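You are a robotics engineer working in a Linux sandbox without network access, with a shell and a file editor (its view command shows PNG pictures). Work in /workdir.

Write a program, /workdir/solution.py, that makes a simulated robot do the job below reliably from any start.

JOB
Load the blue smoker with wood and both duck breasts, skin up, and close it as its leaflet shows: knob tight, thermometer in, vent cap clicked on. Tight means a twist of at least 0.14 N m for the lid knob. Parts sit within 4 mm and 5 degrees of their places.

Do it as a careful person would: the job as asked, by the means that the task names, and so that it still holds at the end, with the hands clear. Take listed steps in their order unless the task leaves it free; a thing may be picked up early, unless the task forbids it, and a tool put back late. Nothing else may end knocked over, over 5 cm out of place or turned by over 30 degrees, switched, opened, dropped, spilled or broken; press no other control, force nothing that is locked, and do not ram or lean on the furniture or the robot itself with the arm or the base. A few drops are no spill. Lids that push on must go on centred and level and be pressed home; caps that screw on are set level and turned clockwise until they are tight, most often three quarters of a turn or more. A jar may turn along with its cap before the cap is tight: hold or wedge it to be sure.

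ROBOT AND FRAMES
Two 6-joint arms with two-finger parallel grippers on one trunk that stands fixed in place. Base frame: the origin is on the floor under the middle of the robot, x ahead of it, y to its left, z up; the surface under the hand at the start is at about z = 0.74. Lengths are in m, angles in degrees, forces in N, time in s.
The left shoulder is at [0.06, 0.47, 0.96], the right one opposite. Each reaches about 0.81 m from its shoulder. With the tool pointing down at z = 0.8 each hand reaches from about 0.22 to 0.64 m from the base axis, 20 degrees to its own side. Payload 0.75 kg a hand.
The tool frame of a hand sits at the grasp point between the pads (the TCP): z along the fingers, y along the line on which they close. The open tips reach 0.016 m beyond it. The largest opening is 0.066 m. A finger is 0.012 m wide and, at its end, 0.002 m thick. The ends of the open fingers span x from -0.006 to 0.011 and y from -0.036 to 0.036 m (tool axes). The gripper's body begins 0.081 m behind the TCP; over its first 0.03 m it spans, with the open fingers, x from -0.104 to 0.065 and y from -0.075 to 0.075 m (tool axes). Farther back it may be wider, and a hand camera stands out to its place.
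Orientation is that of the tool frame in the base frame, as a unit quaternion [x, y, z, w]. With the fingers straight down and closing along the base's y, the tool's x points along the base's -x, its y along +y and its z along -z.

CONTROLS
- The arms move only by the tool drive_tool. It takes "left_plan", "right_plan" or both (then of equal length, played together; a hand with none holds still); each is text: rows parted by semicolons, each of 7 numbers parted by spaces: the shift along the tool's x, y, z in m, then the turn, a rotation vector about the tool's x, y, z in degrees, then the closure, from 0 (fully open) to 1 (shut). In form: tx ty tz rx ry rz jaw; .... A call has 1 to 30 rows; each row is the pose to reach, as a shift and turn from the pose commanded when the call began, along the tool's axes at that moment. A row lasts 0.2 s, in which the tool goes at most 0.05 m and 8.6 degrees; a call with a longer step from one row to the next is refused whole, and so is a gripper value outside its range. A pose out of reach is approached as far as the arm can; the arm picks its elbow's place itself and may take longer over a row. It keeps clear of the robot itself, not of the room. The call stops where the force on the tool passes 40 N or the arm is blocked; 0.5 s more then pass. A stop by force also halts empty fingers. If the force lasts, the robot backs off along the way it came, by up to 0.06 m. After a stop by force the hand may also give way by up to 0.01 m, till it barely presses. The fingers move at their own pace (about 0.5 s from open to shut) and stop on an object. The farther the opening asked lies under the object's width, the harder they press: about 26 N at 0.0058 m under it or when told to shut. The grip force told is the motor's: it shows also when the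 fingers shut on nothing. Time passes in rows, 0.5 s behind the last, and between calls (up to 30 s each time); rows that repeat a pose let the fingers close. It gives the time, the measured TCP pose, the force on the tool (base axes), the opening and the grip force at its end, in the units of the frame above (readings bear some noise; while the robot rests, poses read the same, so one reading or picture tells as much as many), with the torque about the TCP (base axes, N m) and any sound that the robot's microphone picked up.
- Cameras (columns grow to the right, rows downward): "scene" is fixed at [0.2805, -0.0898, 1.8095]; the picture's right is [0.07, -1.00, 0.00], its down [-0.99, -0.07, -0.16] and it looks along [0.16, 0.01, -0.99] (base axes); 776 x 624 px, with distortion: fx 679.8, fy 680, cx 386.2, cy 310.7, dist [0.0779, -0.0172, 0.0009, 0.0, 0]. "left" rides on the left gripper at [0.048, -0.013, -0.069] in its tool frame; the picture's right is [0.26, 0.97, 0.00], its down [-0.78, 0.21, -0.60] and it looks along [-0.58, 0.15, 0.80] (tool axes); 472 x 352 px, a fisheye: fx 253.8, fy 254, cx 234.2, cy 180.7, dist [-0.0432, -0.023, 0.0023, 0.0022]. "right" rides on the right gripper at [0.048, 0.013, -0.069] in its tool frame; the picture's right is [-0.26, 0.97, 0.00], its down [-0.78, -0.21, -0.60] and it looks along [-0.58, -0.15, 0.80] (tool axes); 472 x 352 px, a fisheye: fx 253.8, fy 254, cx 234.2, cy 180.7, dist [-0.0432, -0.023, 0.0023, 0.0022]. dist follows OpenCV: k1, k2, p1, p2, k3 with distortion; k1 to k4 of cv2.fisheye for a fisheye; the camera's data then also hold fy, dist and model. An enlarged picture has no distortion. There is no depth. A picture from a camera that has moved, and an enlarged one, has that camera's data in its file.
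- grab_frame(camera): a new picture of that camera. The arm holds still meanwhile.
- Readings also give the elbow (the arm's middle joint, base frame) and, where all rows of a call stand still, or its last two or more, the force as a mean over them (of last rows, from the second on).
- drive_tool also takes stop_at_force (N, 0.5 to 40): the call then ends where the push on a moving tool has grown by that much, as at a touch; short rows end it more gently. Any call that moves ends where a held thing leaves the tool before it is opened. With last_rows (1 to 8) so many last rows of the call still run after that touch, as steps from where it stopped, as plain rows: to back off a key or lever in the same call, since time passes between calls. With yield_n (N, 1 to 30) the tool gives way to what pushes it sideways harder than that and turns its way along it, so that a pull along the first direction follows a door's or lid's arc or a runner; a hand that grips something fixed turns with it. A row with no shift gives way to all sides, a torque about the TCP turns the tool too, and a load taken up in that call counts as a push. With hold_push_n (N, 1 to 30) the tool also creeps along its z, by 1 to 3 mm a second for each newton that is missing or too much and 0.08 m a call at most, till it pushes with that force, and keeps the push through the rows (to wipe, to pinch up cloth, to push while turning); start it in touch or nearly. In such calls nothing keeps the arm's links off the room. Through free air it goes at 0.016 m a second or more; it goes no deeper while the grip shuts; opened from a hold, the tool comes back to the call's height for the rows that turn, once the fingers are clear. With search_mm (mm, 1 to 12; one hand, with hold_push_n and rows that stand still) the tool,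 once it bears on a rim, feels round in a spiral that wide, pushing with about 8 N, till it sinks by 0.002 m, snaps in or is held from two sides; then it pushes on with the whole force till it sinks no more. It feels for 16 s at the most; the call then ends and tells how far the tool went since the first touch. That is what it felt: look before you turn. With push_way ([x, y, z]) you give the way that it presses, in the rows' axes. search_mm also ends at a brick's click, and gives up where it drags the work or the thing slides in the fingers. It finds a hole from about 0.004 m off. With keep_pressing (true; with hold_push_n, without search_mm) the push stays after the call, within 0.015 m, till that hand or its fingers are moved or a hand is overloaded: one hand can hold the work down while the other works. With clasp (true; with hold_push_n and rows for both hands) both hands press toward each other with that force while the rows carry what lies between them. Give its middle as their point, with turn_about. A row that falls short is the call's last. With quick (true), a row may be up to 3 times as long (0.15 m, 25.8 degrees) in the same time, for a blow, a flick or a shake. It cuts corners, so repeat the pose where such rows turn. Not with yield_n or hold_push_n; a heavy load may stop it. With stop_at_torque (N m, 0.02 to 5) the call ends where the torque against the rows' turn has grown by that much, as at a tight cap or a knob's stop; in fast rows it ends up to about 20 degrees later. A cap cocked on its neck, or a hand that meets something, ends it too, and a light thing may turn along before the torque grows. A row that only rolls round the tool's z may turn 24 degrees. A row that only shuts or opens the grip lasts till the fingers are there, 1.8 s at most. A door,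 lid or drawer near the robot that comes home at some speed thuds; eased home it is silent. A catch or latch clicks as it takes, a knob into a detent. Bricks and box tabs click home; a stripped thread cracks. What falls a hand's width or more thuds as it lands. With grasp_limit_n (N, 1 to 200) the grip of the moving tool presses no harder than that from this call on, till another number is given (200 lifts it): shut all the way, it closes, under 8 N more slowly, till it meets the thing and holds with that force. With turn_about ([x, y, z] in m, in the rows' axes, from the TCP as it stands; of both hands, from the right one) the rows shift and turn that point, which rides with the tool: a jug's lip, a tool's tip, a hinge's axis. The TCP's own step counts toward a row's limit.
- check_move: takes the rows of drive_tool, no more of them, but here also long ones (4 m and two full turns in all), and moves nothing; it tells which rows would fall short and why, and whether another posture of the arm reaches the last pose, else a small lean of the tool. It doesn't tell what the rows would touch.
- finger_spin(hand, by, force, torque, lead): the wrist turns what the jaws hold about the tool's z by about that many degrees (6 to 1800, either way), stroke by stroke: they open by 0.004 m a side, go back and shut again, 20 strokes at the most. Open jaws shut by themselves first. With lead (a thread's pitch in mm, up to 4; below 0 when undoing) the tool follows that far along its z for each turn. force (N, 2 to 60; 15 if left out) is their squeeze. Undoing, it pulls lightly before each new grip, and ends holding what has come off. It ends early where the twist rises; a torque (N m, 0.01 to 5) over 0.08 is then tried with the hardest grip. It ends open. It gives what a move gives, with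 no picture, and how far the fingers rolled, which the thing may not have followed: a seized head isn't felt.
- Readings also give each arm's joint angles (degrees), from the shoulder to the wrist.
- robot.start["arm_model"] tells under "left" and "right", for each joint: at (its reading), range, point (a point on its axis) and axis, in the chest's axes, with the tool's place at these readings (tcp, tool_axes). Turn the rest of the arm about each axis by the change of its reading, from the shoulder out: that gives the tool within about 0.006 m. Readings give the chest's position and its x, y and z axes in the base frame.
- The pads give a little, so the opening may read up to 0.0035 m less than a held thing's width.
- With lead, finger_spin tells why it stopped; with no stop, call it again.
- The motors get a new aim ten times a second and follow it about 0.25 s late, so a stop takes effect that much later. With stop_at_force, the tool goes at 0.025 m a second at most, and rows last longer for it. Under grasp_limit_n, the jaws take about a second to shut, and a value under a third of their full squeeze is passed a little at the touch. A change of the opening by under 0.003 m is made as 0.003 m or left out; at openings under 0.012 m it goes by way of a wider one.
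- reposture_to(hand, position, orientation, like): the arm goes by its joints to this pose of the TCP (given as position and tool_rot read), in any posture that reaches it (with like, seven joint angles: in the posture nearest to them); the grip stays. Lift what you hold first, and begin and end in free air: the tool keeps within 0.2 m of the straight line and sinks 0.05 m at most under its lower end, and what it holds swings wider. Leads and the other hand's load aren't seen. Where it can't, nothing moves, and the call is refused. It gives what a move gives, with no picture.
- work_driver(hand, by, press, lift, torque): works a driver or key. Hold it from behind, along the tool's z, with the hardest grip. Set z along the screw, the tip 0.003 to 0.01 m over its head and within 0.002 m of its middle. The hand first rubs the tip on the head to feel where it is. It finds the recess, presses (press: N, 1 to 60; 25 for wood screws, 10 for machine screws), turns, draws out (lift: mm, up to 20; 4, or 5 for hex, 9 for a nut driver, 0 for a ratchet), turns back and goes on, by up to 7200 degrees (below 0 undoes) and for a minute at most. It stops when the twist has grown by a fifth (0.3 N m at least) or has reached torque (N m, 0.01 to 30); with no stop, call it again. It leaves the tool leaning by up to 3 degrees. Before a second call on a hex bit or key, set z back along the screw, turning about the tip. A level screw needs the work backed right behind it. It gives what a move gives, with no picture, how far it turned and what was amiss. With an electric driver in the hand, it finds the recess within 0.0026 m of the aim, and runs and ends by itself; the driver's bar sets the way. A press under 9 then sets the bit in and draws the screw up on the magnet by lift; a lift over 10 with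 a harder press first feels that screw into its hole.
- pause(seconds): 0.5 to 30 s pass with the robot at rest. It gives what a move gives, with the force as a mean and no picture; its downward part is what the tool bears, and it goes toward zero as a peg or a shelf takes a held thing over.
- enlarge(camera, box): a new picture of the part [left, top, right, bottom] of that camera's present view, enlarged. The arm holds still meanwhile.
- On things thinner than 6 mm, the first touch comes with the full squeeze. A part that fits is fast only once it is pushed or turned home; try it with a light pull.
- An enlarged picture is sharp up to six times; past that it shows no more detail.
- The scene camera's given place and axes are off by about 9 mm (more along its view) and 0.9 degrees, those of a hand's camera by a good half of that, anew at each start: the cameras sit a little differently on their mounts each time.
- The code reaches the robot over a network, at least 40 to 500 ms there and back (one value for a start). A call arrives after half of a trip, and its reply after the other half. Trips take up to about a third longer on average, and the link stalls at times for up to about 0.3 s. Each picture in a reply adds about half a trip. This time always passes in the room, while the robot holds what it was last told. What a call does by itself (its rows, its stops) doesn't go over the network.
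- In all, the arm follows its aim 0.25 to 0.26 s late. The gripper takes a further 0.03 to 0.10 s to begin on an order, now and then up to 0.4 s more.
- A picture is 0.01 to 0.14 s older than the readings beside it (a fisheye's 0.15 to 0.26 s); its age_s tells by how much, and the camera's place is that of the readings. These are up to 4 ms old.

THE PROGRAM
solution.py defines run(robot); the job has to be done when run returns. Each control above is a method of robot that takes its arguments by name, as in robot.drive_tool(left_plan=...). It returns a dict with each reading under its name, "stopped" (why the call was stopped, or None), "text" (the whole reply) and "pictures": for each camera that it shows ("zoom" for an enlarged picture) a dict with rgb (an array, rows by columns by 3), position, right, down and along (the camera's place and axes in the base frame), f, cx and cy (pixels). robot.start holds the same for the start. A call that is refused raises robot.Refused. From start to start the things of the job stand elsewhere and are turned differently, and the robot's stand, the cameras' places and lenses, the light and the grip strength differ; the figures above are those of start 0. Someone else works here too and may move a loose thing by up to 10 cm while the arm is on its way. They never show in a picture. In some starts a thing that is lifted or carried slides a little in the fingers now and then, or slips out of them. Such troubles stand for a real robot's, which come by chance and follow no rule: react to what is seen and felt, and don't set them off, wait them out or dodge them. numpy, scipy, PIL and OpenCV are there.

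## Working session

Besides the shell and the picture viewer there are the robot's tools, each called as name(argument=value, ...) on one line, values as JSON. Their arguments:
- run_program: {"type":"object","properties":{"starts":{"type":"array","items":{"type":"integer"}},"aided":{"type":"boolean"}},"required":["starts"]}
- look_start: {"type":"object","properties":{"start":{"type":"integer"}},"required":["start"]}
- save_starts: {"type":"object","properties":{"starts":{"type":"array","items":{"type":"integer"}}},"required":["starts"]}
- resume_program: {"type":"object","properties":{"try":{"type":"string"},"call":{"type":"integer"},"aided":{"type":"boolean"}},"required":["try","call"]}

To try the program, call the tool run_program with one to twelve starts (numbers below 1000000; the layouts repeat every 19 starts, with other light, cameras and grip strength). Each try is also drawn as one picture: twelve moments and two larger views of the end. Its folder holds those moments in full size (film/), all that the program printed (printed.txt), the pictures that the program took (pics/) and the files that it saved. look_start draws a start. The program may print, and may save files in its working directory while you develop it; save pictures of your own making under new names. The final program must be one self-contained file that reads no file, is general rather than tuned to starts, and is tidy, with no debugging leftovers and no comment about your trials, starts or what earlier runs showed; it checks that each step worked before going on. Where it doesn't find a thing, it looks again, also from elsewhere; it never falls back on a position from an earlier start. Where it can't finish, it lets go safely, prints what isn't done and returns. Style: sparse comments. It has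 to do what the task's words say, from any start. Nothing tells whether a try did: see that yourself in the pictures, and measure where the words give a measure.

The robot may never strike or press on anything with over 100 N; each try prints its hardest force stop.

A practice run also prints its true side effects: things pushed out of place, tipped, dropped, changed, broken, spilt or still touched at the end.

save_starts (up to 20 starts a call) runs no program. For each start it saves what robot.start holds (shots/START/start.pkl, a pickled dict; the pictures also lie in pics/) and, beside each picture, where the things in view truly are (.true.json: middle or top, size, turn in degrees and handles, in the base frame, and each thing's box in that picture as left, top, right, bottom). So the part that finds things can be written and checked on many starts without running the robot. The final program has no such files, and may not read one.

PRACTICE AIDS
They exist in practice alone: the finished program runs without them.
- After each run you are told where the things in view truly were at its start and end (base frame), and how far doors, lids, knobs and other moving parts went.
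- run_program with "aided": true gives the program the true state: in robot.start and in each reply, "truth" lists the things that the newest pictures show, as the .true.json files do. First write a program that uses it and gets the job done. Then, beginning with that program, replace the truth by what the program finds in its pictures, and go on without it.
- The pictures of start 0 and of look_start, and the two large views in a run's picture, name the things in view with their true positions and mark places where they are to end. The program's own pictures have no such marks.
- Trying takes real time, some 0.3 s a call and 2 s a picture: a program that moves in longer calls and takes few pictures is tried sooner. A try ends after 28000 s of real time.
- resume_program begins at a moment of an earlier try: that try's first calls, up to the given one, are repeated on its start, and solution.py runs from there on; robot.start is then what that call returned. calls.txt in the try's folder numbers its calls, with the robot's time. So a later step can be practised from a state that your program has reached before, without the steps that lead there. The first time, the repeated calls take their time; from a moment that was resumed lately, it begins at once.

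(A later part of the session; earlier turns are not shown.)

```bash
cd /workdir && wc -l src/*.py && cat dev/build.sh && cat dev/main_a.py
```

```text
  157 src/a_geometry.py
  123 src/b_camera.py
  177 src/c_models.py
  120 src/d_belief.py
  209 src/e_arm.py
  184 src/f_world.py
  220 src/g_survey.py
  115 src/h_plan.py
  211 src/i_hands.py
  260 src/k_job.py
 1776 total
#!/bin/bash
# build.sh [dev main [RUN CALL]]  -> solution.py ; without argument the final file
cd /workdir
if [ -n "$1" ]; then cat src/[a-y]_*.py dev/devpre.py dev/$1 > solution.py; if [ -n "$2" ]; then echo "RESUME=('$2',$3)" >> solution.py; else echo "RESUME=None" >> solution.py; fi; else cat src/[a-z]_*.py | grep -v '# DEV$' > solution.py; fi
python3 -c "import ast;ast.parse(open('/workdir/solution.py').read())" && wc -l solution.py

def run(robot):
    robot=Spy(robot)
    j=_JOB[0]=load_state(Job,robot,*RESUME) if RESUME else Job(robot)
    do_job(j); trace('END real',round(time.time()-_T0),'cpu',round(time.process_time()))
```

```bash
cd /workdir && cat src/a_geometry.py src/b_camera.py src/c_models.py
```

```text
"""Loads and closes the duck smoker. Lengths are in mm, angles in degrees."""
import itertools
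import re
from contextlib import suppress
from functools import lru_cache

import cv2
import numpy as np
from numpy.linalg import inv, norm
from scipy.ndimage import median_filter
from scipy.spatial import ConvexHull
from scipy.spatial.transform import Rotation

EX, EY, EZ = np.eye(3)
TABLE = 740.0
DOWN = np.diag([-1.0, 1.0, -1.0])


class Trouble(Exception):
    """A step did not work out."""


# ---------------------------------------------------------------- geometry

def turn(vector):
    return cv2.Rodrigues(np.radians(np.asarray(vector, float)))[0]


def turn_of(R):
    return np.degrees(Rotation.from_matrix(R[:3, :3]).as_rotvec())


def rx(angle):
    c, s = np.cos(np.radians(angle)), np.sin(np.radians(angle))
    return np.array([[1, 0, 0], [0, c, -s], [0, s, c]])


def ry(angle):
    c, s = np.cos(np.radians(angle)), np.sin(np.radians(angle))
    return np.array([[c, 0, s], [0, 1, 0], [-s, 0, c]])


def rz(angle):
    c, s = np.cos(np.radians(angle)), np.sin(np.radians(angle))
    return np.array([[c, -s, 0], [s, c, 0], [0, 0, 1]])


def wrap(angle, period=360):
    return (angle + period / 2) % period - period / 2


def unit(v):
    return v / (norm(v, axis=-1, keepdims=True) + 1e-12)


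def pose(position=(0, 0, 0), R=np.eye(3)):
    T = np.eye(4)
    T[:3, :3], T[:3, 3] = R, position
    return T


def flat(x, y, yaw, z=TABLE):
    return pose([x, y, z], rz(yaw))


def yaw_of(T):
    return np.degrees(np.arctan2(T[1, 0] - T[0, 1], T[0, 0] + T[1, 1]))


def tilt_of(T):
    return np.degrees(np.arccos(np.clip(T[2, 2], -1, 1)))


def apply(T, points):
    return np.asarray(points, float) @ T[:3, :3].T + T[:3, 3]


def nudge(T, step):
    return pose(T[:3, 3] + step[:3], turn(step[3:]) @ T[:3, :3])


def between(A, B):
    return np.r_[B[:3, 3] - A[:3, 3], turn_of(B[:3, :3] @ A[:3, :3].T)]


def raised(T, height):
    return pose(T[:3, 3] + height * EZ, T[:3, :3])


def at_height(T, z):
    return raised(T, z - T[2, 3])


def creases_of(hull):
    """The ends of a hull's edges, the faces on their two sides and the cosine between these."""
    face, slot = np.nonzero(hull.neighbors > np.arange(len(hull.neighbors))[:, None])
    faces = face, hull.neighbors[face, slot]
    ends = [hull.points[hull.simplices[face, (slot + k) % 3]] for k in (1, 2)]
    return ends, faces, (hull.equations[faces[0], :3] * hull.equations[faces[1], :3]).sum(1)


class Solid:
    """The convex hull of some corners."""

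    def __init__(self, corners):
        self.corners = np.array(corners, float)
        self.hull = ConvexHull(self.corners)
        self.planes = np.unique(self.hull.equations.round(4), axis=0)

    def wire(self):
        ends, _, cosine = creases_of(self.hull)
        return np.vstack([np.linspace(a, b, int(norm(b - a) / 6) + 2) for a, b, c in zip(*ends, cosine) if c < 0.999])

    def gap(self, points):
        return (points @ self.planes[:, :3].T + self.planes[:, 3]).max(-1)

    def crossing(self, eye, points, grow):
        """Where the rays to the points enter (1 is the point itself); inf if they miss."""
        height = self.planes[:, :3] @ eye + self.planes[:, 3] - grow
        rate = (points - eye) @ self.planes[:, :3].T + 1e-9
        t = -height / rate
        enter, leave = np.where(rate < 0, t, 0).max(1), np.where(rate > 0, t, np.inf).min(1)
        return np.where(enter < leave, enter, np.inf)


class Body:
    """A rigid shape made of solids."""

    def __init__(self, solids):
        self.solids = solids
        self.wire = np.unique(np.vstack([solid.wire() for solid in solids]).round(1), axis=0)
        self.low, self.high = self.wire.min(0), self.wire.max(0)
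        self.middle, self.radius = (self.low + self.high) / 2, norm(self.high - self.low) / 2

    def gap_to(self, points, far):
        points = points[((points > self.low - far) & (points < self.high + far)).all(1)]
        return min([far] + [solid.gap(points).min() for solid in self.solids if len(points)])

    def gap(self, T, other, U, far=30):
        """About the distance between this body at T and another at U, up to far."""
        into = inv(U) @ T
        if norm(apply(into, self.middle) - other.middle) > self.radius + other.radius + far:
            return far
        return min(other.gap_to(apply(into, self.wire), far), self.gap_to(apply(inv(into), other.wire), far))


def box(xs, ys, zs):
    return Solid(list(itertools.product(xs, ys, zs)))


def slab(a, b, z0, z1):
    return box((-a, a), (-b, b), (z0, z1))


def drum(r, z0, z1, y=0):
    return Solid([rz(a) @ [r, 0, z] + y * EY for a in range(0, 360, 30) for z in (z0, z1)])


# ---------------------------------------------------------------- pictures

def sample(image, pixels, mode=cv2.INTER_LINEAR):
    pixels = pixels.astype("f4")
    return cv2.remap(image, pixels[..., 0], pixels[..., 1], mode, borderMode=cv2.BORDER_CONSTANT)


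class Shot:
    """A picture as brightness, blueness and greenness, with its lens and place."""

    def __init__(self, data):
        self.lens = data
        u, _, v = np.linalg.svd(np.c_[data["right"], data["down"], data["along"]])
        self.T = pose(np.array(data["position"]) * 1000, u @ v)
        self.size = np.array(data["rgb"].shape[1::-1])
        r, g, b = np.moveaxis(cv2.GaussianBlur(data["rgb"].astype("f4"), (0, 0), 0.7), 2, 0)
        total = r + g + b + 30
        self.tones = np.dstack([np.log(total) / 2, 1.5 * (b - r) / total, (2 * g - r - b) / total])
        self.free = np.pad(np.ones(self.size[::-1] - 6, "u1"), 3)
        self.fisheye = data.get("model") == "fisheye"
        if self.fisheye:
            y, x = np.mgrid[:self.size[1], :self.size[0]]
            radius = np.hypot(x - data["cx"], y - data["cy"]).astype(int)
            lit = np.bincount(radius.ravel(), total.ravel() > 100) / np.maximum(1, np.bincount(radius.ravel()))
            self.free[radius > np.nonzero(lit > 0.15)[0].max(initial=200) - 8] = 0

    def project(self, points):
        lens = self.lens
        x, y, z = np.moveaxis((np.asarray(points, float) - self.T[:3, 3]) @ self.T[:3, :3], -1, 0)
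        if self.fisheye:
            r = np.hypot(x, y) + 1e-9
            t, k = np.arctan2(r, z), lens["dist"]
            q = np.minimum(t * t, 2)
            gain = t * (1 + q * (k[0] + q * (k[1] + q * (k[2] + q * k[3])))) / r
            a, b = x * gain, y * gain
        else:
            a, b = x / np.maximum(z, 1), y / np.maximum(z, 1)
            if "dist" in lens:
                q, k = np.minimum(a * a + b * b, 2), lens["dist"]
                gain = 1 + q * (k[0] + q * (k[1] + q * k[4]))
                a, b = (a * gain + 2 * k[2] * a * b + k[3] * (q + 2 * a * a),
                        b * gain + k[2] * (q + 2 * b * b) + 2 * k[3] * a * b)
        return np.stack([lens["f"] * a + lens["cx"], lens.get("fy", lens["f"]) * b + lens["cy"]], -1)

    def hide(self, T, solid, margin):
        """Masks the pixels that a solid covers, with a margin in mm."""
        corners = apply(T, solid.corners)
        cloud = (corners[:, None] + corners[None]).reshape(-1, 3) / 2
        depth = (cloud - self.T[:3, 3]) @ self.T[:3, 2]
        if (depth > 5).sum() < 3:
            return
        hull = cv2.convexHull(np.clip(self.project(cloud[depth > 5]), -5000, 5000).astype("i4"))
        reach = margin * self.lens["f"] / max(60, norm(corners.mean(0) - self.T[:3, 3]))
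        cv2.fillConvexPoly(self.free, hull, 0)
        cv2.polylines(self.free, [hull], True, 0, int(2 * reach) + 1)


def fit_edges(shot, edges_at, T0, spread, rounds=3):
    """Fits a model's edges to a picture, starting from T0 with the covariance spread.

    Returns the step from T0, its information matrix, and the share and number of edge points matched.
    """
    rng = np.random.default_rng(0)
    root = np.linalg.cholesky(spread + 1e-8 * np.eye(6))
    z, doubt = np.zeros(6), np.eye(6) * 1.5
    for stage in range(rounds + 2):
        T = nudge(T0, root @ z)
        edges = edges_at(T)
        points = apply(T, edges[:, :3])
        u = shot.project(points)
        seen = sample(shot.free, np.r_[u, [[0, 0]]][None], cv2.INTER_NEAREST)[0, :-1] > 0
        if seen.sum() < 8:
            return np.zeros(6), np.zeros((6, 6)), 0.0, 0
        edges, points, u = edges[seen], points[seen], u[seen]
        tangent = unit(shot.project(points + 0.1 * edges[:, 3:6] @ T[:3, :3].T) - u)
        normal = np.c_[-tangent[:, 1], tangent[:, 0]]
        normal *= np.sign(((shot.project(points + 0.1 * edges[:, 6:9] @ T[:3, :3].T) - u) * normal).sum(1))[:, None]
        J = np.stack([((shot.project(apply(nudge(T, d / 100), edges[:, :3])) - u) * normal).sum(1) * 100
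                      for d in np.eye(6)], 1)
        A, index = J @ root, np.arange(len(u))
        reach = np.clip(1.5 * np.sqrt(((A @ doubt) * A).sum(1)), 3, 10)[:, None, None] * np.linspace(-1, 1, 7)[:, None]
        weight = edges[:, 12] * sample(shot.free, u[:, None] + normal[:, None] * reach, cv2.INTER_NEAREST).all(1) + 1e-6
        searching = stage < rounds
        pitch = max(0.5, np.sqrt(np.mean(((A @ doubt) * A).sum(1))) / 8) if searching else 0.5
        half = 28 if searching else 10
        offsets = np.arange(-half - 2, half + 3) * pitch
        lines = u[:, None] + normal[:, None] * offsets[:, None]
        profile = sample(cv2.GaussianBlur(shot.tones, (0, 0), min(pitch, 12)) if pitch > 0.8 else shot.tones, lines)
        slope, cue = profile[:, 4:] - profile[:, :-4], edges[:, None, 9:12]
        free = sample(shot.free, lines, cv2.INTER_NEAREST)
        free, size = free[:, 4:] * free[:, :-4], norm(slope, axis=2)
        response = size * np.where(cue.any(2), 0.1 + np.maximum((unit(slope) * cue).sum(2), 0) ** 2, 1) * free
        if searching:
            score = np.where(free > 0, response / (response + 0.15), 0.15) * weight[:, None]
            score = cv2.GaussianBlur(score.astype("f4"), (7, 1), 1.2, sigmaY=0.01)
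            crowd = rng.standard_normal((3000, 6)) @ np.linalg.cholesky(doubt).T
            for _ in range(5):
                bins = np.clip(np.rint(crowd @ A.T / pitch).astype(int) + half, 0, 2 * half)
                merit = score[index, bins].sum(1) / weight.sum() - 0.004 * ((crowd + z) ** 2).sum(1)
                best = crowd[np.argsort(-merit)[:60]]
                scatter = np.linalg.cholesky(np.cov(best.T) * 0.3 + doubt * 1e-5)
                crowd = np.r_[best, best[rng.integers(0, 60, 900)] + rng.standard_normal((900, 6)) @ scatter.T]
            z = z + best[0]
            doubt = inv(inv(doubt) + A.T @ A / len(A) * 6 / max(2 * pitch, 1.2) ** 2)
            continue
        k = np.clip((response * np.exp(-0.08 * offsets[2:-2] ** 2)).argmax(1), 1, 2 * half - 1)
        for _ in range(2):
            rises = [response[index, k + s] > response[index, k] for s in (1, -1)]
            k = np.clip(k + rises[0] - rises[1], 1, 2 * half - 1)
        left, peak, right = (response[index, k + s] for s in (-1, 0, 1))
        shift = (k - half + np.clip((right - left) / (4 * peak - 2 * left - 2 * right + 1e-6), -1, 1)) * pitch
        trust, step = weight * peak ** 2 / (peak ** 2 + 0.04 ** 2), np.zeros(6)
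        slack = max(0.7, 0.25 * shot.lens["f"] / norm(T[:3, 3] - shot.T[:3, 3]))
        for _ in range(8):
            miss = (shift - A @ step) / slack
            w = trust / (1 + miss ** 2) ** 2 / (2 * slack) ** 2
            step = np.linalg.solve(A.T @ (A * w[:, None]) + np.eye(6), A.T @ (w * shift) - z)
        z = z + step
    matched = trust * (abs(miss) < 1.7)
    DBG.append((shot, u + normal * (A @ step)[:, None], matched / weight))  # DEV
    return root @ z, J.T @ (J * w[:, None]), matched.sum() / weight.sum(), int((matched > weight / 2).sum())


# ---------------------------------------------------------------- shapes of the things
# A thing's frame is at the middle of its foot. An edge row holds a point, its tangent, the way
# inward, the change of tone expected on going inward (or zeros) and a weight.

WOOD, BLUE, STEEL, BLACK = (0, -0.26, 0), (-0.15, 0.44, 0.06), (0, 0, 0), (-0.45, 0, 0)
WHITE, RED, SKIN, WIRE = (0.15, -0.03, 0), (-0.1, -0.74, -0.5), (0.05, -0.25, -0.05), (0.3, 0, 0)
ANY, DARKER, LIGHTER = (0, 0, 0), (-1, 0, 0), (1, 0, 0)


def edge_rows(points, tangents, inward, cue, weight):
    parts = (tangents, inward, cue)
    return np.c_[points, np.hstack([np.broadcast_to(p, points.shape) for p in parts]), np.full(len(points), weight)]


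def line(a, b, inward, cue=ANY, weight=1.0, count=20):
    return edge_rows(np.linspace(a, b, count), unit(np.subtract(b, a)), inward, cue, weight)


def ring(centre, radius, cue, weight=1.0, count=24):
    out = np.array([rz(a)[:, 0] for a in np.arange(count) * 360 / count])
    return edge_rows(centre + radius * out, np.cross(EZ, out), -out, cue, weight)


class Outline:
    """The rim, and the sharp edges inside it, of a convex shape as seen from a point."""

    def __init__(self, corners, tone, count, weight=1.0, creases=0.0):
        hull = ConvexHull(corners)
        self.tone, self.count, self.weight, self.creases = tone, count, weight, creases
        self.middle, self.planes = hull.points[hull.vertices].mean(0), hull.equations
        self.ends, self.faces, cosine = creases_of(hull)
        self.sharp = cosine < 0.5

    def edges(self, eye):
        front = self.planes[:, :3] @ eye + self.planes[:, 3] > 0
        one, other = front[self.faces[0]], front[self.faces[1]]
        rim = one != other
        use = rim | (one & other & self.sharp & (self.creases > 0))
        a, b, rim = self.ends[0][use], self.ends[1][use], rim[use]
        if not len(a):
            return np.zeros((0, 13))
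        length = norm(unit(a - eye) - unit(b - eye), axis=1)
        total = np.cumsum(length)
        at = (np.arange(self.count) + 0.5) / self.count * total[-1]
        k = np.searchsorted(total, at)
        points = b[k] + (a[k] - b[k]) * ((total[k] - at) / length[k])[:, None]
        rows = edge_rows(points, unit(b[k] - a[k]), unit(self.middle - points), ANY, self.weight)
        rows[rim[k], 9:12] = np.nan
        rows[~rim[k], 12] *= self.creases
        return rows


def lathe(profile, y=0):
    return np.array([rz(a) @ [r, 0, z] + y * EY for a in range(0, 360, 9) for r, z in profile])


def stack(levels, corner=0.0):
    """Corners of rounded rectangles given as half length, half width and height."""
    return np.array([np.r_[np.sign(rz(a)[:2, 0]) * [x - corner, y - corner], z] + corner * rz(a)[:, 0]
                     for a in np.add.outer([0, 90, 180, 270], [1, 45, 89]).ravel() for x, y, z in levels])


def breast(profile, power=2.7):
    t = np.radians(np.arange(0, 360, 7.5))
    x, y = (np.sign(v) * abs(v) ** (2 / power) for v in (np.cos(t), np.sin(t)))
    return np.vstack([np.c_[x * a, y * b, np.full(len(t), z)] for a, b, z in profile])


class Kind(Body):
    def __init__(self, size, tone, solids, outlines, marks=()):
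        super().__init__(solids)
        self.size, self.tone, self.outlines = np.array(size, float), tone, outlines
        self.marks = np.vstack([np.zeros((0, 13)), *marks])


def grid_wires():
    thin, thick = (lathe([(r, -1), (r, 1)])[::3] for r in (0.95, 1.5))
    wires = [Outline((thin * [1, 1, 56])[:, [2, 0, 1]] + [0, 12.07 * k, 2.6], WIRE, 8, 0.3) for k in range(-7, 8) if k]
    for half, far, order in ((54, 97, [2, 0, 1]), (88, 61.9, [0, 2, 1])):
        wires += [Outline((thick * [1, 1, half])[:, order] + np.array([s * far, 1.6, 0])[order], WIRE, 36)
                  for s in (-1, 1)]
    return wires


PAN_WALLS = [part for s in (-1, 1) for part in (box((s * 65, s * 68), (-103, 103), (0, 62)),
                                                box((-68, 68), (s * 100, s * 103), (0, 62)),
                                                box((s * 60, s * 65), (-81, 81), (42, 46.5)))]
COLLAR, GROMMET = -70.1, 83.3
BLOCK = np.array([[s * x * k, s * y * k, z] for x, y in ((15.95, 12.45), (-14.4, 14)) for s in (-1, 1)
                  for k, z in ((0.98, 0.1), (1, 16.8))])
KINDS = {
    "pan": Kind((136, 206, 62), BLUE, PAN_WALLS + [slab(66, 101, 0, 3)],
                [Outline(stack([(66.9, 101.9, 2.6), (68, 103, 6.6), (68, 103, 61.2)], 5), BLUE, 160)]),
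    "lid": Kind((136, 206, 52), BLUE,
                [slab(67, 102, 7, 39.5), drum(3, 40, 52), drum(8, 40, 52, COLLAR), drum(8, 40, 48, GROMMET)],
                [Outline(stack([(68, 103, 7.2), (68, 103, 37.5), (66, 101, 40)], 5.5), BLUE, 140),
                 Outline(lathe([(8, 40), (8, 47), (7, 48)], GROMMET), BLACK, 24),
                 Outline(lathe([(8, 40), (8, 52)], COLLAR), STEEL, 20, 0.6),
                 Outline(lathe([(3, 40), (3, 52)]), STEEL, 12, 0.6)],
                [ring([0, COLLAR, 52], 5.3, DARKER, 0.6, 16)]),
    "guard": Kind((112, 188, 37), STEEL,
                  [slab(55, 93, 0, 26.5), slab(6, 50, 26, 37), box((-56, 56), (91, 94), (26, 30.5)),
                   box((-56, 56), (-94, -91), (26, 30.5))],
                  [Outline(stack([(56, 94, 26.8), (56, 94, 30)]), STEEL, 120),
                   Outline(stack([(6, 50, 26.5), (6, 50, 35), (4, 48, 37)]), STEEL, 40, 0.7)]),
    "grid": Kind((127, 197, 30), STEEL, [slab(62, 97, 0, 1), slab(20, 1.5, 2, 30)],
                 grid_wires() + [Outline(stack([(19.8, 1.3, 3), (19.8, 1.3, 29.3)]), WOOD, 30, 0.7, 1)]),
    "block": Kind((32, 28, 17), WOOD, [Solid(BLOCK)], [Outline(BLOCK, WOOD, 72, creases=1)]),
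    "duck": Kind((112, 50, 26), SKIN, [Solid(breast([(55, 24, 0), (55, 24, 14), (35, 13, 25)])[::3])],
                 [Outline(breast([(52.6, 22.2, 0), (55.6, 25.2, 6), (55.6, 25.2, 11), (53.2, 22.8, 18.6),
                                  (39.6, 16.2, 24.5)]), SKIN, 80)]),
    "knob": Kind((36, 36, 28), BLACK, [drum(17.5, 14, 27.5), drum(10, 0, 14)],
                 [Outline(lathe([(15, 14.1), (16.9, 15.1), (17.7, 17), (17.7, 25), (16.8, 27), (15, 27.8)]), BLACK, 60)]),
    "cap": Kind((24, 24, 17), RED, [drum(12, 0, 17)],
                [Outline(lathe([(11.9, 0), (11.9, 15.3), (11.4, 16.4), (10.3, 16.9)]), RED, 50)]),
    "thermometer": Kind((36, 36, 53), STEEL, [drum(18, 40, 52.4), drum(2, 0, 40)],
                        [Outline(lathe([(18, 40), (18, 52.4)]), STEEL, 30, 0.4)],
                        [ring([0, 0, 52.4], 17.8, LIGHTER, count=48), ring([0, 0, 52.8], 1.7, DARKER, count=10)]),
    "stand": Kind((80, 44, 40), WOOD, [slab(40, 22, 0, 40)],
                  [Outline(stack([(40, 22, 0), (40, 22, 40)]), WOOD, 110, creases=1)]),
    "board": Kind((280, 66, 8), WHITE, [slab(140, 33, 0, 8)],
                  [Outline(stack([(140, 33, 0.5), (140, 33, 7.5)], 2), WHITE, 140)]),
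}

TIP = np.array([2.7, 0, 16])
HAND_BODY = [box((-25, 38), (-75, 75), (-108, -81)), box((-104, -30), (-23, 23), (-140, -92)),
             box((-30, 32), (-32, 32), (-215, -100)), box((38, 68), (-27, 27), (-92, -65))]
PLATFORM = Body([box((100, 182), (-560, 560), (TABLE, 835))])


def finger_solids(width):
    """The two fingers, each as a blade and a knuckle, in the tool frame."""
    blade = [(-2.1, 0, 16), (7.5, 0, 16), (-2.1, 2.2, 16), (7.5, 2.2, 16),
             (-26, 6, -50), (21, 6, -50), (-26, 30, -50), (21, 30, -50)]
    knuckle = [(x, y, z) for x, z in ((18, -35), (30, -47), (28, -60), (20, -81), (-22, -81), (-27, -50))
               for y in (6, 26 if z > -55 else 38)]
    return [Solid((np.array(part) + width / 2 * EY) * [1, s, 1]) for part in (blade, knuckle) for s in (-1, 1)]


@lru_cache(None)
def hand_body(width):
    return Body(finger_solids(width) + HAND_BODY)


def finger_edges(width):
    rows = []
    for s in (-1, 1):
        y, out = s * (width / 2 + 0.12), s * EY
        inner, outer = np.array([-0.36, s * 0.1, -1]), np.array([0.2, s * 0.43, -1])
        rows += [line([-1, y, 16.1], [5, y, 16.1], out - EZ, DARKER, count=8),
                 line([-2.1, y, 16] + 3 * inner, [-2.1, y, 16] + 50 * inner, out, DARKER, count=24),
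                 line([7.5, y + s * 2.15, 16] + 2 * outer, [7.5, y + s * 2.15, 16] + 30 * outer, -EX, DARKER)]
    return np.vstack(rows)


def visible_edges(kind, T, eye, others):
    """The edges of a thing at T that the eye can see; others lists (kind, pose) of the things around."""
    local = apply(inv(T), eye)
    parts = [outline.edges(local) for outline in kind.outlines]
    tones = np.vstack([np.tile(o.tone, (len(p), 1)) for o, p in zip(kind.outlines, parts)] + [kind.marks[:, :3]])
    rows = np.vstack(parts + [kind.marks])
    behind, nearest = np.tile(np.array(WOOD), (len(rows), 1)), np.full(len(rows), np.inf)
    clear = np.ones(len(rows), bool)
    for other, place in [(kind, T)] + others:
        into = inv(place) @ T
        start, points = apply(into, local), apply(into, rows[:, :3])
        slack = 3 / norm(points - start, axis=1)
        for solid in other.solids:
            t = solid.crossing(start, points, -0.8 if place is T else 0.3)
            clear &= t > 1 - slack
            behind[t < nearest], nearest = other.tone, np.minimum(t, nearest)
    contrast = tones - behind
    rim = np.isnan(rows[:, 9])
    rows[rim, 9:12] = (unit(contrast) * (norm(contrast, axis=1, keepdims=True) > 0.2))[rim]
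    return rows[clear]
```

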